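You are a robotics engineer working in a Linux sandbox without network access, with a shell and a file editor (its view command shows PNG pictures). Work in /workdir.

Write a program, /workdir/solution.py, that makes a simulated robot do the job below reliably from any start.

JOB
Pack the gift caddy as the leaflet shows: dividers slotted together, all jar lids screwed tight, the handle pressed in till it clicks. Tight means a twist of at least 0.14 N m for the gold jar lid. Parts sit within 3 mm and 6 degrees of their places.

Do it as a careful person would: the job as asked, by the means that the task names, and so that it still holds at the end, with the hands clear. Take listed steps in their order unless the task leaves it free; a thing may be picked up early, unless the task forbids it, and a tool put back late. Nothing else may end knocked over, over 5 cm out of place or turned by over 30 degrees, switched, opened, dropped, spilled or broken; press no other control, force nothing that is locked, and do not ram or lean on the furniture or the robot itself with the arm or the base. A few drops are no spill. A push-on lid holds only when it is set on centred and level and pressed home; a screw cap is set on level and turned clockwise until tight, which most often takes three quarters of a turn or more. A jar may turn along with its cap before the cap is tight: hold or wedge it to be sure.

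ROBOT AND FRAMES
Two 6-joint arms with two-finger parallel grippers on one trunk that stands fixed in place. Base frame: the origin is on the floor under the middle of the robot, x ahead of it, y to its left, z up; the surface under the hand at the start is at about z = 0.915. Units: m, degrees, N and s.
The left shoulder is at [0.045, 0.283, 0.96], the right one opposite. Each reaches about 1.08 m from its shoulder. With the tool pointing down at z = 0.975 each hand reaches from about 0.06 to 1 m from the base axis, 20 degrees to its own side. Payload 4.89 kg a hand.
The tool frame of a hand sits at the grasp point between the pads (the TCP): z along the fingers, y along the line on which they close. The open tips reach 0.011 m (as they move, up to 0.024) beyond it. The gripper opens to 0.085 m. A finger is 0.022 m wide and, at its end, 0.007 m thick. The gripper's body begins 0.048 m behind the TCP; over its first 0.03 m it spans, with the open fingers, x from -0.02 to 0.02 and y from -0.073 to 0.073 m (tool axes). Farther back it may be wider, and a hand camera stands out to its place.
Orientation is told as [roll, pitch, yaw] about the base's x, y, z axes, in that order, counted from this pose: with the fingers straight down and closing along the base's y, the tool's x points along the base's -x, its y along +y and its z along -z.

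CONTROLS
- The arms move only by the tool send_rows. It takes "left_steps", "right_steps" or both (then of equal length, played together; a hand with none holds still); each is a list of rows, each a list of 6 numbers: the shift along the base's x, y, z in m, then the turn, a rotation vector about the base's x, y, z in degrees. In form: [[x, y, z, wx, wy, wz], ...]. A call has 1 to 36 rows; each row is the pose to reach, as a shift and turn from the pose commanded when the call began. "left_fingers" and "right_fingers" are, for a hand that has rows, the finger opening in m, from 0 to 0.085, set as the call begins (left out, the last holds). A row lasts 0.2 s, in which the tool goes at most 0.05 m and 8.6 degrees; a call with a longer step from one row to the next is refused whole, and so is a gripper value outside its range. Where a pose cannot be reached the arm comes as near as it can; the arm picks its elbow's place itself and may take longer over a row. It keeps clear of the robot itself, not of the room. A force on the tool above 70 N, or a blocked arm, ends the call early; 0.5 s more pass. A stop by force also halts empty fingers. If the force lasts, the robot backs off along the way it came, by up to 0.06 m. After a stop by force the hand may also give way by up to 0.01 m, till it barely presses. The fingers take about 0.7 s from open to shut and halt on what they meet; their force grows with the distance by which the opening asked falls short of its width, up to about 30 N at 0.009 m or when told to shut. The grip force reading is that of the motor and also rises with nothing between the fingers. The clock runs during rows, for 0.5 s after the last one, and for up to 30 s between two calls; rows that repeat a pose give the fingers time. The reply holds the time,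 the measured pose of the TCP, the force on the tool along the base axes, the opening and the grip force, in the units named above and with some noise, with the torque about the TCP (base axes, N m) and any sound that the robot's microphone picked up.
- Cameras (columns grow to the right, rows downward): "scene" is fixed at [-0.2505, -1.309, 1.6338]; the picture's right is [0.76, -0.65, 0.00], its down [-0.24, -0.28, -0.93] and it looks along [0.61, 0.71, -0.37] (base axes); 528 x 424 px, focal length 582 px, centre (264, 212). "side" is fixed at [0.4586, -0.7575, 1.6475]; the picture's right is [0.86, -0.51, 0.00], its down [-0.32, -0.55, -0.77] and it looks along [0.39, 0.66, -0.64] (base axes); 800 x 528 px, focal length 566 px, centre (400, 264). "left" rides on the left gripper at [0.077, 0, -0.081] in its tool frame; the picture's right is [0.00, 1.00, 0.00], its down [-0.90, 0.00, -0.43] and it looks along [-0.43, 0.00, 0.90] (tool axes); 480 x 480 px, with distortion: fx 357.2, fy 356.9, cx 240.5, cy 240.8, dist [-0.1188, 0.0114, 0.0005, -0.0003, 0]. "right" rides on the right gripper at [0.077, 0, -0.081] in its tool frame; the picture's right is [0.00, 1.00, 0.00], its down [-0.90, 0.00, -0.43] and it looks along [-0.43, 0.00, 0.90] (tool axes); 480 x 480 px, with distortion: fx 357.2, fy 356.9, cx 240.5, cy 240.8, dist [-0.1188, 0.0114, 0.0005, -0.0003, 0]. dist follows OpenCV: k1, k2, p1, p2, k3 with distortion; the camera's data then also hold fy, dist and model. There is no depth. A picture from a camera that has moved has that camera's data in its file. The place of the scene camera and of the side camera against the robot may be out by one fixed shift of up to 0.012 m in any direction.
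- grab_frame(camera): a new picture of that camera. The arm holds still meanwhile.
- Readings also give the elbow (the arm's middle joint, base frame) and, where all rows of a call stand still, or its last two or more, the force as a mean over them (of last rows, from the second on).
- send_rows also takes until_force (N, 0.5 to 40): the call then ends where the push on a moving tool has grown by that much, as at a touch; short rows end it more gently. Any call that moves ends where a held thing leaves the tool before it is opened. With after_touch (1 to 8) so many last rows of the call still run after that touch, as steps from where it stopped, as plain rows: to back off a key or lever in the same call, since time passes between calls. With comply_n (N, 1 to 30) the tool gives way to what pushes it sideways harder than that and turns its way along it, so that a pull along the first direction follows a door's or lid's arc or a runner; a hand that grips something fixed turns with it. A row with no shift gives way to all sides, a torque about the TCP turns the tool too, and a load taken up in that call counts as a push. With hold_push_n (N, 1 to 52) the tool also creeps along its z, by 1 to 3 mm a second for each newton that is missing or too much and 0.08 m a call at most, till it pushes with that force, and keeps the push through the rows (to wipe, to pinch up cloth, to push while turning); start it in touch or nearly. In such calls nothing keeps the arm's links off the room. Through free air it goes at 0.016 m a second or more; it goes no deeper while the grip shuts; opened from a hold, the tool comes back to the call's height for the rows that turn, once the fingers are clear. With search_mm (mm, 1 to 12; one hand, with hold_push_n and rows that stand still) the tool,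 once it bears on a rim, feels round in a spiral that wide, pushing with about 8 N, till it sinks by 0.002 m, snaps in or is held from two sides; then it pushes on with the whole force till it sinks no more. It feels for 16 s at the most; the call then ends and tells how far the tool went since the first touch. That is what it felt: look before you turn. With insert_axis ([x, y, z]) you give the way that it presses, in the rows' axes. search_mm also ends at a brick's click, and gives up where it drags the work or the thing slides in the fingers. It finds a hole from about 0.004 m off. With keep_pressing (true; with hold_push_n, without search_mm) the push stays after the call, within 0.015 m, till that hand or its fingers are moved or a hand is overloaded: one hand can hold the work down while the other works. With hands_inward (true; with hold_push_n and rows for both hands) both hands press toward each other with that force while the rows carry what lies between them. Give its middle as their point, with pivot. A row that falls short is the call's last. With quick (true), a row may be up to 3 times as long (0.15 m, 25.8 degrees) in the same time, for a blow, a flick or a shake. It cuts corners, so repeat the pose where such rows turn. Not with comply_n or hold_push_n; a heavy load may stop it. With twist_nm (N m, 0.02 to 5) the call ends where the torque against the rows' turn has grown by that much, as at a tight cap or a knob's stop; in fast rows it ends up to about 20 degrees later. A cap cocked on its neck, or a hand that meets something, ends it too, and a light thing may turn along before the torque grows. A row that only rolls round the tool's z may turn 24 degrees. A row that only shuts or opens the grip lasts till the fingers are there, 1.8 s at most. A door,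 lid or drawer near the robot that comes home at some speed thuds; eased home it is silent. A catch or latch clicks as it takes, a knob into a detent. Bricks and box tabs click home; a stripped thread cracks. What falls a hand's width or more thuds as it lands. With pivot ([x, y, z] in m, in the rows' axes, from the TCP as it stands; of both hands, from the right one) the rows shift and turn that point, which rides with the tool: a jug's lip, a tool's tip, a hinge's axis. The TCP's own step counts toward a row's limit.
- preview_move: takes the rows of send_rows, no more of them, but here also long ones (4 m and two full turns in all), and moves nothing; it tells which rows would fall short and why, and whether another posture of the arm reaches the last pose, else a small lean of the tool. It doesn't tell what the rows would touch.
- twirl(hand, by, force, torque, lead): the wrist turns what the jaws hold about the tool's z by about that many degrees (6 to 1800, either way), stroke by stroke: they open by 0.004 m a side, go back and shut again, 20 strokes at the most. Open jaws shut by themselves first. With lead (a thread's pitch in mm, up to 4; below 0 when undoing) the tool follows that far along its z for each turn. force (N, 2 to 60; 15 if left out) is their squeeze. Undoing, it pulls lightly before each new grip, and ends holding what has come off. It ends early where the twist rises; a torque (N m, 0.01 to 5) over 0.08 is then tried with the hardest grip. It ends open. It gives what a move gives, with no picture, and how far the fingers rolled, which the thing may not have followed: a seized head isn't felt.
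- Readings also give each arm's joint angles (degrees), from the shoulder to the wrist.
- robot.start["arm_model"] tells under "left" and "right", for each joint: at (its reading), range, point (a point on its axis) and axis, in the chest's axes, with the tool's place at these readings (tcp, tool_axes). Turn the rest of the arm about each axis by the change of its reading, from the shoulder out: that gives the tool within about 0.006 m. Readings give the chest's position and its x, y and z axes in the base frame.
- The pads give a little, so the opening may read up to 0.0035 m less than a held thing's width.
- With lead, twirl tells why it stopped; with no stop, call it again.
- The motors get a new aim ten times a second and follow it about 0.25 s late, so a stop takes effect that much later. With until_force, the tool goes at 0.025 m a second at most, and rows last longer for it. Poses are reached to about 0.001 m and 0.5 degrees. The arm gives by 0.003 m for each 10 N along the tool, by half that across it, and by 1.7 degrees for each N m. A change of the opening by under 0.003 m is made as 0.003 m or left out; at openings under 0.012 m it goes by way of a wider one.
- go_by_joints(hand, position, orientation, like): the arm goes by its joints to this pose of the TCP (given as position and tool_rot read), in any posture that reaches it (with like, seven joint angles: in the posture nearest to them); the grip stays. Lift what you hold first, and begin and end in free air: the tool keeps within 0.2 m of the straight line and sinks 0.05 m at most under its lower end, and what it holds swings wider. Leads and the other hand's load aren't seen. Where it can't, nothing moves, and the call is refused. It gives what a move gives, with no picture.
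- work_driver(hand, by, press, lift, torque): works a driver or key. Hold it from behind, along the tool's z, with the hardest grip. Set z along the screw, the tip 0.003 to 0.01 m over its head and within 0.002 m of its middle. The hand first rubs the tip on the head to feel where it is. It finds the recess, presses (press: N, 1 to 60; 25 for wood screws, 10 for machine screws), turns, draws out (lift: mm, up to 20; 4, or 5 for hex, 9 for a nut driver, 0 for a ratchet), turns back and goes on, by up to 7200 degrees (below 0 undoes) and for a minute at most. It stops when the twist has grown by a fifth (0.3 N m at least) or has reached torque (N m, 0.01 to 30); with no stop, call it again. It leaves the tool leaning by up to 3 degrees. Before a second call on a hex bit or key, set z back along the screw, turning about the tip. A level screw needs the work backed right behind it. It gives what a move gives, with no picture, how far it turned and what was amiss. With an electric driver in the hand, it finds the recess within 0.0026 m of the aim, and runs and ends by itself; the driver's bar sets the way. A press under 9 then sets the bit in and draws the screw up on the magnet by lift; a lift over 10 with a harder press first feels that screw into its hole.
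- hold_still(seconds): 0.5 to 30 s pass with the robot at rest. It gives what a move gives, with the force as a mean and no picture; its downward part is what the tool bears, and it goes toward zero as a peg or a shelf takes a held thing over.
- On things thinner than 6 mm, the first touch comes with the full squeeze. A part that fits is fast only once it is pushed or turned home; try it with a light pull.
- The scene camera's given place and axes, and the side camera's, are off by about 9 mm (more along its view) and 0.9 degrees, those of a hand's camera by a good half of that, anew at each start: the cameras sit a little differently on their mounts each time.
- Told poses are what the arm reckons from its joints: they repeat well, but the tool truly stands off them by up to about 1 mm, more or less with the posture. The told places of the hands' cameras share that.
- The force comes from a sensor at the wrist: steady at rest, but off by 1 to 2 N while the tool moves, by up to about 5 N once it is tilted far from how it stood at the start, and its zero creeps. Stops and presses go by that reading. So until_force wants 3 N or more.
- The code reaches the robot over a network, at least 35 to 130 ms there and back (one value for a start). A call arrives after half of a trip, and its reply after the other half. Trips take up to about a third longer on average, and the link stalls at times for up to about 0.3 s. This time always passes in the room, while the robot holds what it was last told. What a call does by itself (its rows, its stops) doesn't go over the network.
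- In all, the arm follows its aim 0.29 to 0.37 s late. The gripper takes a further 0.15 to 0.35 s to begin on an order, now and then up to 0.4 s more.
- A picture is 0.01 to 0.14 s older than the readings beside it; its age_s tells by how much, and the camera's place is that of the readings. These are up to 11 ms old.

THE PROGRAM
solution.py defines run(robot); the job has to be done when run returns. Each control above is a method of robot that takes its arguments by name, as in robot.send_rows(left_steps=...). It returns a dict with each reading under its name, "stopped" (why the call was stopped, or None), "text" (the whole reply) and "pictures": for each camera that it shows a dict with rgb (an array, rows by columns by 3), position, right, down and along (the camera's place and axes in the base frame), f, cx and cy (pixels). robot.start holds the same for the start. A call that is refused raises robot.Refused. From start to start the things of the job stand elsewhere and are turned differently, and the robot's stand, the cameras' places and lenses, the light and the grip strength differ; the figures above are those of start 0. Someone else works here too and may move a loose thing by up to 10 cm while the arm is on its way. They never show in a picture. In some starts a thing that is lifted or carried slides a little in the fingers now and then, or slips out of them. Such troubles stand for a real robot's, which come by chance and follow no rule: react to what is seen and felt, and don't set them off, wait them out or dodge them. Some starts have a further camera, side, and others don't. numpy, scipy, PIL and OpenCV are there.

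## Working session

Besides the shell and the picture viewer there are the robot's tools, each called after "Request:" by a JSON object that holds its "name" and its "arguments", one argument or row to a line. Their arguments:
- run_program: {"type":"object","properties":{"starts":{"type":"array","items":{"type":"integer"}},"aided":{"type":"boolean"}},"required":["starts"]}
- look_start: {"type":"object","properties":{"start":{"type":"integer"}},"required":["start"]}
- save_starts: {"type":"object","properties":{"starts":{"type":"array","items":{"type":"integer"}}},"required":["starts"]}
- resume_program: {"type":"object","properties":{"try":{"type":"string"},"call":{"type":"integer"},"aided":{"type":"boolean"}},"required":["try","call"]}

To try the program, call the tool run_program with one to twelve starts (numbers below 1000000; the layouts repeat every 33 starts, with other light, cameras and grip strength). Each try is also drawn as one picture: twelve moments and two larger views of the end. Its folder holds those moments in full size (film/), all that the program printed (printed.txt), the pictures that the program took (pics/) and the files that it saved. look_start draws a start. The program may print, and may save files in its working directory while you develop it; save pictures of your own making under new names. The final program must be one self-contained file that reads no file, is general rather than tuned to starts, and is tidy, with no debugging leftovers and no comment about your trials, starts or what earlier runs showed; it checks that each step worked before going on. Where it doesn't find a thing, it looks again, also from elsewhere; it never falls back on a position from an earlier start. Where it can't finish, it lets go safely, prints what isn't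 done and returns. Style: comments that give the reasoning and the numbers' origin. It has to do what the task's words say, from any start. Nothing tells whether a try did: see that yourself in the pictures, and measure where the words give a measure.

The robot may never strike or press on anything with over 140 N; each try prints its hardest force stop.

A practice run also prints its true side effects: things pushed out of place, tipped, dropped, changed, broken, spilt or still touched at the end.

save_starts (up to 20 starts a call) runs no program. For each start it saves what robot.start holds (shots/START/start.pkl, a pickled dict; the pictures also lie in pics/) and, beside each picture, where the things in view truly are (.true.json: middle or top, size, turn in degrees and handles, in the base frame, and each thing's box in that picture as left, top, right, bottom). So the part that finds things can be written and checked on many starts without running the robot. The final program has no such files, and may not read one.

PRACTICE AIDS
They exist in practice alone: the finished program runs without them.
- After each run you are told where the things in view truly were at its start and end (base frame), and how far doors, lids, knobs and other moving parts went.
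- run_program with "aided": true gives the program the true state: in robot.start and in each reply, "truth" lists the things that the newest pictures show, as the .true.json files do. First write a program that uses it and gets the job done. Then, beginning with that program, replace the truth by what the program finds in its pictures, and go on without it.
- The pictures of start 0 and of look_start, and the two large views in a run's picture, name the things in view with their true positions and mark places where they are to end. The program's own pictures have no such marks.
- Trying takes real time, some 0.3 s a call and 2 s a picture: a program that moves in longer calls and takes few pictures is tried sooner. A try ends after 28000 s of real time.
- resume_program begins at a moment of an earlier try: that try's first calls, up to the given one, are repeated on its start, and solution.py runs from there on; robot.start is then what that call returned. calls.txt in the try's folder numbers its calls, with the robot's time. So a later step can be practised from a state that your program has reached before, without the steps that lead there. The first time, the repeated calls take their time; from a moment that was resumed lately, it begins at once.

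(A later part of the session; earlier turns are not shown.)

Request:
{"name": "run_program", "arguments": {
  "starts": [174,175,176,177,178,179,180,181,182,183,184,185]
}}

```text
start 174: the program ran to its end; ended at 1617 s after 697 calls; force stops 0; side effects: none; picture: runs/041_start174/film.png
truly, at the start (base frame, m): pine gift caddy middle [0.759, 0.107, 0.983], turned 13.0 degrees; long card divider middle [0.91, 0.488, 0.945], turned -89.0 degrees; short card divider middle [0.848, 0.556, 0.945], turned -89.0 degrees; short card divider middle [0.793, 0.555, 0.945], turned -89.0 degrees; short card divider middle [0.738, 0.554, 0.945], turned -89.0 degrees; strawberry jam jar middle [0.824, -0.34, 0.957], turned -89.0 degrees; apricot jam jar middle [0.82, -0.2, 0.957], turned -89.0 degrees; blueberry jam jar middle [0.876, -0.447, 0.957], turned 98.0 degrees; mint jelly jar middle [0.822, -0.27, 0.957], turned -89.0 degrees; maple syrup bottle middle [0.897, -0.233, 0.97], turned -89.0 degrees; blue tea tin middle [0.779, 0.41, 0.962], turned -89.0 degrees; teal cocoa tin middle [0.855, 0.412, 0.962], turned -89.0 degrees; honey bottle middle [0.901, -0.373, 0.97], turned -89.0 degrees; gold jar lid middle [0.749, -0.202, 0.93], turned -89.0 degrees; gold jar lid middle [0.75, -0.272, 0.93], turned -89.0 degrees; gold jar lid middle [0.752, -0.342, 0.93], turned -89.0 degrees
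truly, at the end (base frame, m): pine gift caddy middle [0.587, 0.031, 0.983], turned 90.0 degrees; long card divider middle [0.587, 0.031, 0.944], turned -90.0 degrees; short card divider middle [0.586, 0.031, 0.944], turned 180.0 degrees; short card divider middle [0.587, 0.091, 0.944], turned -180.0 degrees; short card divider middle [0.587, -0.029, 0.944], turned 180.0 degrees; strawberry jam jar middle [0.617, -0.059, 0.956], turned -62.0 degrees; apricot jam jar middle [0.618, 0.002, 0.956], turned -72.0 degrees; blueberry jam jar middle [0.617, 0.062, 0.956], turned 136.0 degrees; mint jelly jar middle [0.618, 0.121, 0.956], turned -135.0 degrees; maple syrup bottle middle [0.556, -0.06, 0.969], turned -99.0 degrees; blue tea tin middle [0.557, 0.001, 0.961], turned 180.0 degrees; teal cocoa tin middle [0.556, 0.061, 0.961], turned -90.0 degrees; honey bottle middle [0.557, 0.122, 0.969], turned -43.0 degrees; gold jar lid middle [0.618, 0.002, 0.986], turned 15.0 degrees; gold jar lid middle [0.618, 0.121, 0.986], turned 96.0 degrees; gold jar lid middle [0.617, -0.059, 0.986], turned 73.0 degrees
The caddy is packed.

start 175: the program ran to its end; ended at 1527 s after 665 calls; force stops 0; side effects: none; picture: runs/041_start175/film.png
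truly, at the start (base frame, m): pine gift caddy middle [0.742, 0.074, 0.983], turned 83.0 degrees; long card divider middle [0.896, 0.483, 0.945], turned -94.0 degrees; short card divider middle [0.841, 0.557, 0.945], turned -94.0 degrees; short card divider middle [0.786, 0.56, 0.945], turned -94.0 degrees; short card divider middle [0.731, 0.564, 0.945], turned -94.0 degrees; strawberry jam jar middle [0.836, -0.315, 0.957], turned -91.0 degrees; apricot jam jar middle [0.839, -0.175, 0.957], turned -91.0 degrees; blueberry jam jar middle [0.905, -0.473, 0.939], turned -179.0 degrees; mint jelly jar middle [0.838, -0.245, 0.957], turned -91.0 degrees; maple syrup bottle middle [0.914, -0.212, 0.97], turned -91.0 degrees; blue tea tin middle [0.76, 0.417, 0.962], turned -94.0 degrees; teal cocoa tin middle [0.835, 0.412, 0.962], turned -94.0 degrees; honey bottle middle [0.929, -0.352, 0.97], turned 3.0 degrees; gold jar lid middle [0.767, -0.174, 0.93], turned -91.0 degrees; gold jar lid middle [0.766, -0.243, 0.93], turned -91.0 degrees; gold jar lid middle [0.764, -0.313, 0.93], turned -91.0 degrees
truly, at the end (base frame, m): pine gift caddy middle [0.587, 0.033, 0.983], turned 90.0 degrees; long card divider middle [0.587, 0.033, 0.944], turned 90.0 degrees; short card divider middle [0.587, 0.093, 0.944], turned -180.0 degrees; short card divider middle [0.587, 0.033, 0.944], turned -179.0 degrees; short card divider middle [0.587, -0.027, 0.944], turned -180.0 degrees; strawberry jam jar middle [0.618, -0.057, 0.956], turned -62.0 degrees; apricot jam jar middle [0.616, 0.003, 0.956], turned -71.0 degrees; blueberry jam jar middle [0.616, 0.064, 0.956], turned -6.0 degrees; mint jelly jar middle [0.617, 0.123, 0.956], turned -119.0 degrees; maple syrup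 bottle middle [0.557, -0.058, 0.969], turned -100.0 degrees; blue tea tin middle [0.557, 0.002, 0.961], turned -180.0 degrees; teal cocoa tin middle [0.557, 0.063, 0.961], turned -90.0 degrees; honey bottle middle [0.556, 0.124, 0.969], turned 43.0 degrees; gold jar lid middle [0.616, 0.064, 0.986], turned 36.0 degrees; gold jar lid middle [0.616, 0.003, 0.986], turned 15.0 degrees; gold jar lid middle [0.618, -0.057, 0.986], turned 60.0 degrees
The caddy is packed.

start 176: the program ran to its end; ended at 1683 s after 693 calls; force stops 0; side effects: none; picture: runs/041_start176/film.png
truly, at the start (base frame, m): pine gift caddy middle [0.773, 0.248, 0.983], turned 15.0 degrees; long card divider middle [0.887, 0.609, 0.945], turned -79.0 degrees; short card divider middle [0.814, 0.666, 0.945], turned -79.0 degrees; short card divider middle [0.76, 0.655, 0.945], turned -79.0 degrees; short card divider middle [0.706, 0.644, 0.945], turned -79.0 degrees; strawberry jam jar middle [0.832, -0.26, 0.957], turned -90.0 degrees; apricot jam jar middle [0.832, -0.12, 0.957], turned -90.0 degrees; blueberry jam jar middle [0.822, -0.348, 0.957], turned 174.0 degrees; mint jelly jar middle [0.832, -0.19, 0.957], turned -90.0 degrees; maple syrup bottle middle [0.908, -0.155, 0.97], turned -90.0 degrees; blue tea tin middle [0.772, 0.509, 0.962], turned -79.0 degrees; teal cocoa tin middle [0.847, 0.524, 0.962], turned -79.0 degrees; honey bottle middle [0.913, -0.311, 0.97], turned 47.0 degrees; gold jar lid middle [0.76, -0.12, 0.93], turned -90.0 degrees; gold jar lid middle [0.76, -0.19, 0.93], turned -90.0 degrees; gold jar lid middle [0.76, -0.26, 0.93], turned -90.0 degrees
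truly, at the end (base frame, m): pine gift caddy middle [0.586, 0.03, 0.983], turned 90.0 degrees; long card divider middle [0.586, 0.031, 0.944], turned 90.0 degrees; short card divider middle [0.586, 0.09, 0.944], turned -179.0 degrees; short card divider middle [0.586, -0.029, 0.944], turned -180.0 degrees; short card divider middle [0.586, 0.031, 0.944], turned -180.0 degrees; strawberry jam jar middle [0.616, -0.061, 0.956], turned -55.0 degrees; apricot jam jar middle [0.617, 0.001, 0.956], turned -69.0 degrees; blueberry jam jar middle [0.616, 0.062, 0.956], turned -142.0 degrees; mint jelly jar middle [0.616, 0.121, 0.956], turned -130.0 degrees; maple syrup bottle middle [0.556, -0.06, 0.969], turned -110.0 degrees; blue tea tin middle [0.556, 0.0, 0.961], turned -180.0 degrees; teal cocoa tin middle [0.556, 0.061, 0.961], turned -90.0 degrees; honey bottle middle [0.554, 0.121, 0.969], turned 86.0 degrees; gold jar lid middle [0.616, -0.061, 0.986], turned 7.0 degrees; gold jar lid middle [0.616, 0.062, 0.986], turned 37.0 degrees; gold jar lid middle [0.617, 0.001, 0.986], turned 16.0 degrees
The caddy is packed.

start 177: the program ran to its end; ended at 1593 s after 677 calls; force stops 0; side effects: none; picture: runs/041_start177/film.png
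truly, at the start (base frame, m): pine gift caddy middle [0.779, 0.195, 0.983], turned -62.0 degrees; long card divider middle [0.901, 0.597, 0.945], turned -84.0 degrees; short card divider middle [0.834, 0.66, 0.945], turned -84.0 degrees; short card divider middle [0.779, 0.654, 0.945], turned -84.0 degrees; short card divider middle [0.725, 0.649, 0.945], turned -84.0 degrees; strawberry jam jar middle [0.831, -0.239, 0.957], turned -81.0 degrees; apricot jam jar middle [0.81, -0.1, 0.957], turned -81.0 degrees; blueberry jam jar middle [0.849, -0.336, 0.957], turned -89.0 degrees; mint jelly jar middle [0.821, -0.17, 0.957], turned -81.0 degrees; maple syrup bottle middle [0.89, -0.123, 0.97], turned -81.0 degrees; blue tea tin middle [0.777, 0.508, 0.962], turned -84.0 degrees; teal cocoa tin middle [0.853, 0.516, 0.962], turned -84.0 degrees; honey bottle middle [0.931, -0.293, 0.97], turned 20.0 degrees; gold jar lid middle [0.739, -0.112, 0.93], turned -81.0 degrees; gold jar lid middle [0.749, -0.181, 0.93], turned -81.0 degrees; gold jar lid middle [0.76, -0.25, 0.93], turned -81.0 degrees
truly, at the end (base frame, m): pine gift caddy middle [0.586, 0.03, 0.983], turned 90.0 degrees; long card divider middle [0.586, 0.03, 0.944], turned -90.0 degrees; short card divider middle [0.586, -0.03, 0.944], turned 180.0 degrees; short card divider middle [0.586, 0.03, 0.944], turned 180.0 degrees; short card divider middle [0.587, 0.09, 0.944], turned -180.0 degrees; strawberry jam jar middle [0.616, -0.06, 0.956], turned -51.0 degrees; apricot jam jar middle [0.616, 0.001, 0.956], turned -54.0 degrees; blueberry jam jar middle [0.616, 0.061, 0.956], turned -45.0 degrees; mint jelly jar middle [0.617, 0.121, 0.956], turned -120.0 degrees; maple syrup bottle middle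 [0.556, -0.06, 0.969], turned -101.0 degrees; blue tea tin middle [0.556, 0.002, 0.961], turned 179.0 degrees; teal cocoa tin middle [0.556, 0.061, 0.961], turned -90.0 degrees; honey bottle middle [0.556, 0.12, 0.969], turned 62.0 degrees; gold jar lid middle [0.616, -0.06, 0.986], turned 15.0 degrees; gold jar lid middle [0.617, 0.121, 0.986], turned 89.0 degrees; gold jar lid middle [0.616, 0.061, 0.986], turned 75.0 degrees
The caddy is packed.

start 178: the program ran to its end; ended at 2355 s after 955 calls; force stops 0; side effects: none; picture: runs/041_start178/film.png
truly, at the start (base frame, m): pine gift caddy middle [0.737, -0.04, 0.983], turned 10.0 degrees; long card divider middle [0.904, 0.381, 0.945], turned -88.0 degrees; short card divider middle [0.841, 0.448, 0.945], turned -88.0 degrees; short card divider middle [0.786, 0.446, 0.945], turned -88.0 degrees; short card divider middle [0.731, 0.443, 0.945], turned -88.0 degrees; strawberry jam jar middle [0.829, -0.437, 0.957], turned -98.0 degrees; apricot jam jar middle [0.848, -0.299, 0.957], turned -98.0 degrees; blueberry jam jar middle [0.82, -0.507, 0.957], turned -98.0 degrees; mint jelly jar middle [0.839, -0.368, 0.957], turned -98.0 degrees; maple syrup bottle middle [0.919, -0.343, 0.97], turned -98.0 degrees; blue tea tin middle [0.776, 0.3, 0.962], turned -88.0 degrees; teal cocoa tin middle [0.852, 0.303, 0.962], turned -88.0 degrees; honey bottle middle [0.914, -0.513, 0.97], turned -4.0 degrees; gold jar lid middle [0.777, -0.289, 0.93], turned -98.0 degrees; gold jar lid middle [0.767, -0.358, 0.93], turned -98.0 degrees; gold jar lid middle [0.758, -0.428, 0.93], turned -98.0 degrees
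truly, at the end (base frame, m): pine gift caddy middle [0.587, 0.029, 0.983], turned 90.0 degrees; long card divider middle [0.587, 0.029, 0.944], turned -90.0 degrees; short card divider middle [0.587, 0.029, 0.944], turned 180.0 degrees; short card divider middle [0.587, 0.089, 0.944], turned 180.0 degrees; short card divider middle [0.696, 0.379, 0.923], turned -87.0 degrees; strawberry jam jar middle [0.618, -0.061, 0.956], turned -55.0 degrees; apricot jam jar middle [0.618, -0.001, 0.956], turned -68.0 degrees; blueberry jam jar middle [0.618, 0.059, 0.956], turned -38.0 degrees; mint jelly jar middle [0.619, 0.119, 0.956], turned -122.0 degrees; maple syrup bottle middle [0.556, -0.061, 0.969], turned -109.0 degrees; blue tea tin middle [0.557, -0.001, 0.961], turned 180.0 degrees; teal cocoa tin middle [0.557, 0.059, 0.961], turned -90.0 degrees; honey bottle middle [0.557, 0.12, 0.969], turned 57.0 degrees; gold jar lid middle [0.618, -0.001, 0.986], turned 13.0 degrees; gold jar lid middle [0.618, 0.059, 0.986], turned 48.0 degrees; gold jar lid middle [0.618, -0.061, 0.986], turned 66.0 degrees
Not done: short divider 1 (there is no room to take the short divider 1)

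start 179: the program ran to its end; ended at 1510 s after 637 calls; force stops 0; side effects: none; picture: runs/041_start179/film.png
truly, at the start (base frame, m): pine gift caddy middle [0.743, 0.028, 0.983], turned 162.0 degrees; long card divider middle [0.871, 0.38, 0.945], turned -93.0 degrees; short card divider middle [0.814, 0.453, 0.945], turned -93.0 degrees; short card divider middle [0.76, 0.455, 0.945], turned -93.0 degrees; short card divider middle [0.705, 0.458, 0.945], turned -93.0 degrees; strawberry jam jar middle [0.833, -0.459, 0.957], turned -95.0 degrees; apricot jam jar middle [0.845, -0.319, 0.957], turned -95.0 degrees; blueberry jam jar middle [0.827, -0.528, 0.957], turned -95.0 degrees; mint jelly jar middle [0.839, -0.389, 0.957], turned -95.0 degrees; maple syrup bottle middle [0.917, -0.36, 0.97], turned -95.0 degrees; blue tea tin middle [0.735, 0.311, 0.962], turned -93.0 degrees; teal cocoa tin middle [0.811, 0.308, 0.962], turned -93.0 degrees; honey bottle middle [0.906, -0.5, 0.97], turned -95.0 degrees; gold jar lid middle [0.773, -0.313, 0.93], turned -95.0 degrees; gold jar lid middle [0.767, -0.383, 0.93], turned -95.0 degrees; gold jar lid middle [0.761, -0.453, 0.93], turned -95.0 degrees
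truly, at the end (base frame, m): pine gift caddy middle [0.586, 0.033, 0.983], turned 90.0 degrees; long card divider middle [0.587, 0.033, 0.944], turned 90.0 degrees; short card divider middle [0.587, 0.093, 0.944], turned -180.0 degrees; short card divider middle [0.587, 0.033, 0.944], turned -180.0 degrees; short card divider middle [0.587, -0.027, 0.944], turned 180.0 degrees; strawberry jam jar middle [0.617, -0.058, 0.956], turned -54.0 degrees; apricot jam jar middle [0.618, 0.003, 0.956], turned -67.0 degrees; blueberry jam jar middle [0.617, 0.063, 0.956], turned -43.0 degrees; mint jelly jar middle [0.618, 0.123, 0.956], turned -117.0 degrees; maple syrup bottle middle [0.557, -0.057, 0.969], turned -94.0 degrees; blue tea tin middle [0.557, 0.003, 0.961], turned -180.0 degrees; teal cocoa tin middle [0.556, 0.063, 0.961], turned -90.0 degrees; honey bottle middle [0.556, 0.122, 0.969], turned -44.0 degrees; gold jar lid middle [0.618, 0.003, 0.986], turned 10.0 degrees; gold jar lid middle [0.617, 0.063, 0.986], turned 51.0 degrees; gold jar lid middle [0.617, -0.058, 0.986], turned 82.0 degrees
The caddy is packed.

start 180: the program ran to its end; ended at 1705 s after 749 calls; force stops 0; side effects: none; picture: runs/041_start180/film.png
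truly, at the start (base frame, m): pine gift caddy middle [0.842, 0.109, 0.983], turned -94.0 degrees; long card divider middle [0.902, 0.425, 0.945], turned -90.0 degrees; short card divider middle [0.841, 0.495, 0.945], turned -90.0 degrees; short card divider middle [0.786, 0.495, 0.945], turned -90.0 degrees; short card divider middle [0.731, 0.494, 0.945], turned -90.0 degrees; strawberry jam jar middle [0.839, -0.381, 0.957], turned -91.0 degrees; apricot jam jar middle [0.842, -0.241, 0.957], turned -91.0 degrees; blueberry jam jar middle [0.927, -0.404, 0.957], turned 70.0 degrees; mint jelly jar middle [0.841, -0.311, 0.957], turned -91.0 degrees; maple syrup bottle middle [0.917, -0.278, 0.97], turned -91.0 degrees; blue tea tin middle [0.77, 0.35, 0.962], turned -90.0 degrees; teal cocoa tin middle [0.846, 0.35, 0.962], turned -90.0 degrees; honey bottle middle [0.916, -0.483, 0.97], turned 70.0 degrees; gold jar lid middle [0.77, -0.24, 0.93], turned -91.0 degrees; gold jar lid middle [0.769, -0.31, 0.93], turned -91.0 degrees; gold jar lid middle [0.767, -0.38, 0.93], turned -91.0 degrees
truly, at the end (base frame, m): pine gift caddy middle [0.585, 0.03, 0.983], turned 90.0 degrees; long card divider middle [0.585, 0.03, 0.944], turned 90.0 degrees; short card divider middle [0.585, 0.09, 0.944], turned -180.0 degrees; short card divider middle [0.586, -0.031, 0.944], turned -180.0 degrees; short card divider middle [0.585, 0.029, 0.944], turned -180.0 degrees; strawberry jam jar middle [0.617, -0.06, 0.956], turned -50.0 degrees; apricot jam jar middle [0.615, 0.0, 0.956], turned -62.0 degrees; blueberry jam jar middle [0.615, 0.061, 0.956], turned 114.0 degrees; mint jelly jar middle [0.615, 0.12, 0.956], turned -127.0 degrees; maple syrup bottle middle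 [0.555, -0.06, 0.969], turned -101.0 degrees; blue tea tin middle [0.555, 0.0, 0.961], turned -180.0 degrees; teal cocoa tin middle [0.556, 0.06, 0.961], turned -90.0 degrees; honey bottle middle [0.555, 0.12, 0.969], turned 128.0 degrees; gold jar lid middle [0.615, 0.0, 0.986], turned 46.0 degrees; gold jar lid middle [0.617, -0.06, 0.986], turned 62.0 degrees; gold jar lid middle [0.615, 0.061, 0.986], turned 55.0 degrees
The caddy is packed.

start 181: the program ran to its end; ended at 1952 s after 807 calls; force stops 0; side effects: none; picture: runs/041_start181/film.png
truly, at the start (base frame, m): pine gift caddy middle [0.765, 0.089, 0.983], turned -32.0 degrees; long card divider middle [0.871, 0.466, 0.945], turned -98.0 degrees; short card divider middle [0.821, 0.543, 0.945], turned -98.0 degrees; short card divider middle [0.767, 0.55, 0.945], turned -98.0 degrees; short card divider middle [0.712, 0.557, 0.945], turned -98.0 degrees; strawberry jam jar middle [0.837, -0.35, 0.957], turned -90.0 degrees; apricot jam jar middle [0.837, -0.21, 0.957], turned -90.0 degrees; blueberry jam jar middle [0.842, -0.431, 0.957], turned 139.0 degrees; mint jelly jar middle [0.837, -0.28, 0.957], turned -90.0 degrees; maple syrup bottle middle [0.913, -0.245, 0.97], turned -90.0 degrees; blue tea tin middle [0.731, 0.409, 0.962], turned -98.0 degrees; teal cocoa tin middle [0.806, 0.399, 0.962], turned -98.0 degrees; honey bottle middle [0.913, -0.385, 0.97], turned -90.0 degrees; gold jar lid middle [0.765, -0.21, 0.93], turned -90.0 degrees; gold jar lid middle [0.765, -0.28, 0.93], turned -90.0 degrees; gold jar lid middle [0.765, -0.35, 0.93], turned -90.0 degrees
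truly, at the end (base frame, m): pine gift caddy middle [0.586, 0.027, 0.983], turned 90.0 degrees; long card divider middle [0.586, 0.027, 0.944], turned 90.0 degrees; short card divider middle [0.586, 0.087, 0.944], turned 180.0 degrees; short card divider middle [0.586, 0.026, 0.944], turned 180.0 degrees; short card divider middle [0.586, -0.034, 0.944], turned 180.0 degrees; strawberry jam jar middle [0.616, -0.063, 0.956], turned -57.0 degrees; apricot jam jar middle [0.616, -0.004, 0.956], turned -137.0 degrees; blueberry jam jar middle [0.617, 0.056, 0.956], turned 174.0 degrees; mint jelly jar middle [0.617, 0.116, 0.956], turned -110.0 degrees; maple syrup bottle middle [0.554, -0.064, 0.969], turned -108.0 degrees; blue tea tin middle [0.556, -0.003, 0.961], turned 180.0 degrees; teal cocoa tin middle [0.556, 0.056, 0.961], turned -90.0 degrees; honey bottle middle [0.556, 0.117, 0.969], turned -40.0 degrees; gold jar lid middle [0.616, -0.063, 0.986], turned 16.0 degrees; gold jar lid middle [0.616, -0.004, 0.986], turned 5.0 degrees; gold jar lid middle [0.617, 0.116, 0.986], turned 105.0 degrees
The caddy is packed.

start 182: the program ran to its end; ended at 1503 s after 689 calls; force stops 0; side effects: none; picture: runs/041_start182/film.png
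truly, at the start (base frame, m): pine gift caddy middle [0.799, 0.205, 0.983], turned 113.0 degrees; long card divider middle [0.872, 0.557, 0.945], turned -92.0 degrees; short card divider middle [0.815, 0.629, 0.945], turned -92.0 degrees; short card divider middle [0.76, 0.631, 0.945], turned -92.0 degrees; short card divider middle [0.705, 0.633, 0.945], turned -92.0 degrees; strawberry jam jar middle [0.832, -0.26, 0.957], turned -90.0 degrees; apricot jam jar middle [0.832, -0.12, 0.957], turned -90.0 degrees; blueberry jam jar middle [0.872, -0.361, 0.957], turned 108.0 degrees; mint jelly jar middle [0.832, -0.19, 0.957], turned -90.0 degrees; maple syrup bottle middle [0.908, -0.155, 0.97], turned -90.0 degrees; blue tea tin middle [0.738, 0.486, 0.962], turned -92.0 degrees; teal cocoa tin middle [0.814, 0.484, 0.962], turned -92.0 degrees; honey bottle middle [0.908, -0.295, 0.97], turned -90.0 degrees; gold jar lid middle [0.76, -0.12, 0.93], turned -90.0 degrees; gold jar lid middle [0.76, -0.19, 0.93], turned -90.0 degrees; gold jar lid middle [0.76, -0.26, 0.93], turned -90.0 degrees
truly, at the end (base frame, m): pine gift caddy middle [0.586, 0.03, 0.983], turned 90.0 degrees; long card divider middle [0.585, 0.03, 0.944], turned 90.0 degrees; short card divider middle [0.585, 0.091, 0.944], turned -179.0 degrees; short card divider middle [0.585, 0.031, 0.944], turned -179.0 degrees; short card divider middle [0.586, -0.03, 0.944], turned -180.0 degrees; strawberry jam jar middle [0.618, -0.059, 0.956], turned -59.0 degrees; apricot jam jar middle [0.617, 0.002, 0.956], turned -75.0 degrees; blueberry jam jar middle [0.616, 0.061, 0.956], turned 148.0 degrees; mint jelly jar middle [0.616, 0.122, 0.956], turned -143.0 degrees; maple syrup bottle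 middle [0.556, -0.061, 0.969], turned -111.0 degrees; blue tea tin middle [0.556, 0.001, 0.961], turned -180.0 degrees; teal cocoa tin middle [0.555, 0.061, 0.961], turned -90.0 degrees; honey bottle middle [0.555, 0.12, 0.969], turned -50.0 degrees; gold jar lid middle [0.618, -0.059, 0.986], turned 2.0 degrees; gold jar lid middle [0.617, 0.002, 0.986], turned 12.0 degrees; gold jar lid middle [0.616, 0.061, 0.986], turned 43.0 degrees
The caddy is packed.

start 183: the program ran to its end; ended at 1528 s after 640 calls; force stops 0; side effects: none; picture: runs/041_start183/film.png
truly, at the start (base frame, m): pine gift caddy middle [0.801, 0.087, 0.983], turned -109.0 degrees; long card divider middle [0.868, 0.46, 0.945], turned -98.0 degrees; short card divider middle [0.819, 0.538, 0.945], turned -98.0 degrees; short card divider middle [0.764, 0.546, 0.945], turned -98.0 degrees; short card divider middle [0.71, 0.554, 0.945], turned -98.0 degrees; strawberry jam jar middle [0.839, -0.335, 0.957], turned -83.0 degrees; apricot jam jar middle [0.822, -0.196, 0.957], turned -83.0 degrees; blueberry jam jar middle [0.934, -0.487, 0.938], turned -176.0 degrees; mint jelly jar middle [0.831, -0.265, 0.957], turned -83.0 degrees; maple syrup bottle middle [0.902, -0.221, 0.97], turned -83.0 degrees; blue tea tin middle [0.726, 0.405, 0.962], turned -98.0 degrees; teal cocoa tin middle [0.801, 0.394, 0.962], turned -98.0 degrees; honey bottle middle [0.849, -0.397, 0.97], turned 16.0 degrees; gold jar lid middle [0.751, -0.204, 0.93], turned -83.0 degrees; gold jar lid middle [0.759, -0.274, 0.93], turned -83.0 degrees; gold jar lid middle [0.767, -0.343, 0.93], turned -83.0 degrees
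truly, at the end (base frame, m): pine gift caddy middle [0.587, 0.029, 0.983], turned 90.0 degrees; long card divider middle [0.587, 0.029, 0.944], turned 90.0 degrees; short card divider middle [0.587, 0.089, 0.944], turned -180.0 degrees; short card divider middle [0.587, 0.029, 0.944], turned 180.0 degrees; short card divider middle [0.587, -0.031, 0.944], turned -180.0 degrees; strawberry jam jar middle [0.616, -0.062, 0.956], turned -47.0 degrees; apricot jam jar middle [0.617, -0.002, 0.956], turned -67.0 degrees; blueberry jam jar middle [0.617, 0.058, 0.956], turned -137.0 degrees; mint jelly jar middle [0.617, 0.118, 0.956], turned -109.0 degrees; maple syrup bottle middle [0.556, -0.061, 0.969], turned -94.0 degrees; blue tea tin middle [0.557, -0.002, 0.961], turned -180.0 degrees; teal cocoa tin middle [0.556, 0.059, 0.961], turned -90.0 degrees; honey bottle middle [0.555, 0.119, 0.969], turned 66.0 degrees; gold jar lid middle [0.617, 0.118, 0.986], turned 99.0 degrees; gold jar lid middle [0.617, -0.002, 0.986], turned 71.0 degrees; gold jar lid middle [0.617, 0.058, 0.986], turned 59.0 degrees
The caddy is packed.

start 184: the program ran to its end; ended at 1763 s after 765 calls; force stops 0; side effects: none; picture: runs/041_start184/film.png
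truly, at the start (base frame, m): pine gift caddy middle [0.751, 0.002, 0.983], turned 141.0 degrees; long card divider middle [0.877, 0.403, 0.945], turned -101.0 degrees; short card divider middle [0.832, 0.483, 0.945], turned -101.0 degrees; short card divider middle [0.778, 0.494, 0.945], turned -101.0 degrees; short card divider middle [0.723, 0.504, 0.945], turned -101.0 degrees; strawberry jam jar middle [0.842, -0.37, 0.957], turned -88.0 degrees; apricot jam jar middle [0.839, -0.23, 0.957], turned -88.0 degrees; blueberry jam jar middle [0.852, -0.537, 0.938], turned -173.0 degrees; mint jelly jar middle [0.841, -0.3, 0.957], turned -88.0 degrees; maple syrup bottle middle [0.916, -0.263, 0.97], turned -88.0 degrees; blue tea tin middle [0.733, 0.355, 0.962], turned -101.0 degrees; teal cocoa tin middle [0.808, 0.34, 0.962], turned -101.0 degrees; honey bottle middle [0.923, -0.445, 0.97], turned -9.0 degrees; gold jar lid middle [0.767, -0.232, 0.93], turned -88.0 degrees; gold jar lid middle [0.769, -0.302, 0.93], turned -88.0 degrees; gold jar lid middle [0.77, -0.372, 0.93], turned -88.0 degrees
truly, at the end (base frame, m): pine gift caddy middle [0.586, 0.03, 0.983], turned 90.0 degrees; long card divider middle [0.586, 0.03, 0.944], turned 90.0 degrees; short card divider middle [0.586, 0.03, 0.944], turned 180.0 degrees; short card divider middle [0.586, 0.091, 0.944], turned 180.0 degrees; short card divider middle [0.586, -0.029, 0.944], turned 180.0 degrees; strawberry jam jar middle [0.617, -0.06, 0.956], turned -50.0 degrees; apricot jam jar middle [0.616, 0.0, 0.956], turned -27.0 degrees; blueberry jam jar middle [0.616, 0.061, 0.956], turned -143.0 degrees; mint jelly jar middle [0.617, 0.121, 0.956], turned -126.0 degrees; maple syrup bottle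 middle [0.556, -0.059, 0.969], turned -99.0 degrees; blue tea tin middle [0.555, 0.001, 0.961], turned 180.0 degrees; teal cocoa tin middle [0.557, 0.061, 0.961], turned -90.0 degrees; honey bottle middle [0.556, 0.12, 0.969], turned 41.0 degrees; gold jar lid middle [0.617, -0.06, 0.986], turned 9.0 degrees; gold jar lid middle [0.616, 0.0, 0.986], turned 115.0 degrees; gold jar lid middle [0.616, 0.061, 0.986], turned 56.0 degrees
The caddy is packed.

start 185: the program ran to its end; ended at 1647 s after 709 calls; force stops 0; side effects: none; picture: runs/041_start185/film.png
truly, at the start (base frame, m): pine gift caddy middle [0.825, 0.19, 0.983], turned -90.0 degrees; long card divider middle [0.872, 0.53, 0.945], turned -92.0 degrees; short card divider middle [0.814, 0.602, 0.945], turned -92.0 degrees; short card divider middle [0.759, 0.603, 0.945], turned -92.0 degrees; short card divider middle [0.704, 0.605, 0.945], turned -92.0 degrees; strawberry jam jar middle [0.821, -0.306, 0.957], turned -92.0 degrees; apricot jam jar middle [0.827, -0.166, 0.957], turned -92.0 degrees; blueberry jam jar middle [0.82, -0.411, 0.957], turned 118.0 degrees; mint jelly jar middle [0.824, -0.236, 0.957], turned -92.0 degrees; maple syrup bottle middle [0.902, -0.204, 0.97], turned -92.0 degrees; blue tea tin middle [0.738, 0.459, 0.962], turned -92.0 degrees; teal cocoa tin middle [0.814, 0.457, 0.962], turned -92.0 degrees; honey bottle middle [0.896, -0.344, 0.97], turned -92.0 degrees; gold jar lid middle [0.755, -0.163, 0.93], turned -92.0 degrees; gold jar lid middle [0.752, -0.233, 0.93], turned -92.0 degrees; gold jar lid middle [0.749, -0.303, 0.93], turned -92.0 degrees
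truly, at the end (base frame, m): pine gift caddy middle [0.586, 0.03, 0.983], turned 90.0 degrees; long card divider middle [0.587, 0.03, 0.944], turned 90.0 degrees; short card divider middle [0.587, 0.091, 0.944], turned -180.0 degrees; short card divider middle [0.586, 0.03, 0.944], turned -180.0 degrees; short card divider middle [0.587, -0.029, 0.944], turned 180.0 degrees; strawberry jam jar middle [0.618, -0.061, 0.956], turned -65.0 degrees; apricot jam jar middle [0.617, 0.0, 0.956], turned -75.0 degrees; blueberry jam jar middle [0.617, 0.061, 0.956], turned 158.0 degrees; mint jelly jar middle [0.617, 0.12, 0.956], turned -127.0 degrees; maple syrup bottle middle [0.557, -0.06, 0.969], turned -113.0 degrees; blue tea tin middle [0.556, 0.001, 0.961], turned 180.0 degrees; teal cocoa tin middle [0.557, 0.061, 0.961], turned -90.0 degrees; honey bottle middle [0.557, 0.12, 0.969], turned -53.0 degrees; gold jar lid middle [0.618, -0.061, 0.986], turned 12.0 degrees; gold jar lid middle [0.617, 0.061, 0.986], turned 39.0 degrees; gold jar lid middle [0.617, 0.0, 0.986], turned 70.0 degrees
The caddy is packed.
```

```bash
cd /workdir; d=runs/041_start178; ls $d; ls $d/pics | grep png | sed -n 25,110p | tr '\n' ' '; sed -n 100,135p $d/calls.txt
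```

```text
calls.txt
film
film.png
pics
printed.txt
solution.py
054_right.png 056_right.png 061_right.png 080_left.png 085_left.png 093_right.png 095_right.png 097_right.png 1000_right.png 1001_left.png 1003_right.png 1004_left.png 1019_right.png 101_left.png 103_left.png 105_left.png 110_left.png 117_right.png 119_right.png 121_right.png 125_left.png 127_left.png 129_left.png 133_left.png 142_left.png 143_right.png 156_left.png 160_left.png 172_right.png 174_right.png 176_right.png 179_left.png 182_left.png 184_left.png 187_left.png 189_left.png 203_right.png 205_right.png 207_right.png 210_left.png 213_left.png 215_left.png 218_left.png 230_right.png 232_right.png 235_right.png 238_left.png 240_left.png 242_left.png 246_left.png 258_right.png 260_right.png 262_right.png 265_left.png 267_left.png 269_left.png 273_left.png 284_right.png 287_right.png 289_right.png 292_left.png 294_left.png 296_left.png 300_right.png 302_right.png 304_right.png 307_left.png 316_left.png 317_right.png 326_left.png 330_left.png 341_right.png 343_right.png 345_right.png 349_left.png 351_left.png 353_left.png 356_left.png 365_left.png 366_right.png 375_left.png 378_right.png 381_left.png 384_left.png 386_left.png 389_right.png 100 234.6 s grab_frame
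101 237.5 s send_rows
102 237.6 s grab_frame
103 240.5 s send_rows
104 240.6 s grab_frame
105 256.8 s send_rows
106 258.0 s send_rows
107 258.2 s grab_frame
108 259.6 s send_rows
109 263.7 s send_rows
110 266.3 s send_rows
111 267.9 s send_rows
112 272.2 s send_rows
113 280.6 s send_rows
114 283.0 s send_rows
115 283.1 s grab_frame
116 283.3 s grab_frame
117 284.6 s send_rows
118 286.9 s send_rows
119 291.1 s send_rows
120 292.3 s send_rows
121 296.8 s send_rows
122 300.3 s send_rows
123 301.9 s send_rows
124 303.7 s send_rows
125 305.6 s send_rows
126 307.6 s send_rows
127 307.7 s grab_frame
128 313.6 s send_rows
129 316.9 s send_rows
130 318.1 s send_rows
131 318.2 s grab_frame
132 319.5 s send_rows
133 323.5 s send_rows
134 326.2 s send_rows
135 328.0 s send_rows
```

View /workdir/runs/041_start178/film.png

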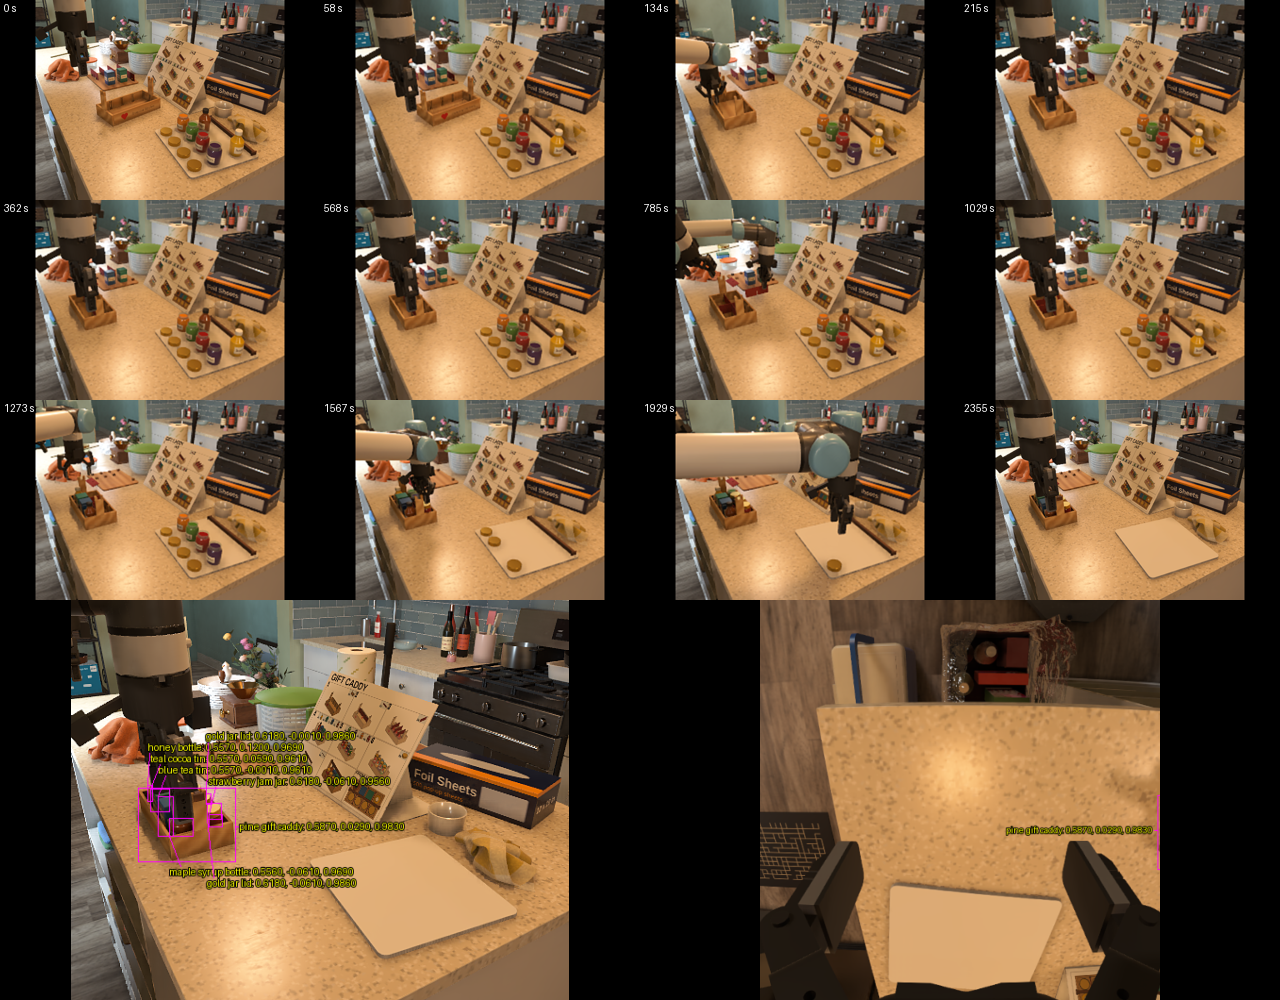

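```bash
cd /workdir; ls; cmp solution.py tmp/final_041.py && echo same; wc -l dev/*.py solution.py
```

```text
build.sh
dev
dev_backup_017
dev_backup_019
dev_backup_021
dev_backup_024
dev_backup_027
dev_backup_030
dev_backup_032
dev_backup_033
dev_backup_036
dev_backup_040
lg.sh
pics
runs
shots
solution.py
start0
sum.sh
tmp
same
    69 dev/offline.py
   310 dev/p10_motion.py
   200 dev/p20_view.py
   157 dev/p30_shapes.py
   115 dev/p40_fit.py
   152 dev/p50_search.py
   168 dev/p60_parts.py
   328 dev/p70_scene.py
   263 dev/p80_hands.py
   279 dev/p90_job.py
     1 dev/x0.py
    26 dev/x1.py
    13 dev/x10.py
     2 dev/x11.py
    23 dev/x12.py
    16 dev/x13.py
    38 dev/x2.py
    17 dev/x3.py
    51 dev/x4.py
    55 dev/x5.py
     5 dev/x6.py
     8 dev/x7.py
     6 dev/x8.py
     2 dev/x9.py
    41 dev/x_base.py
    54 dev/x_collect.py
    84 dev/z_dev.py
  1951 solution.py
  4434 total
```

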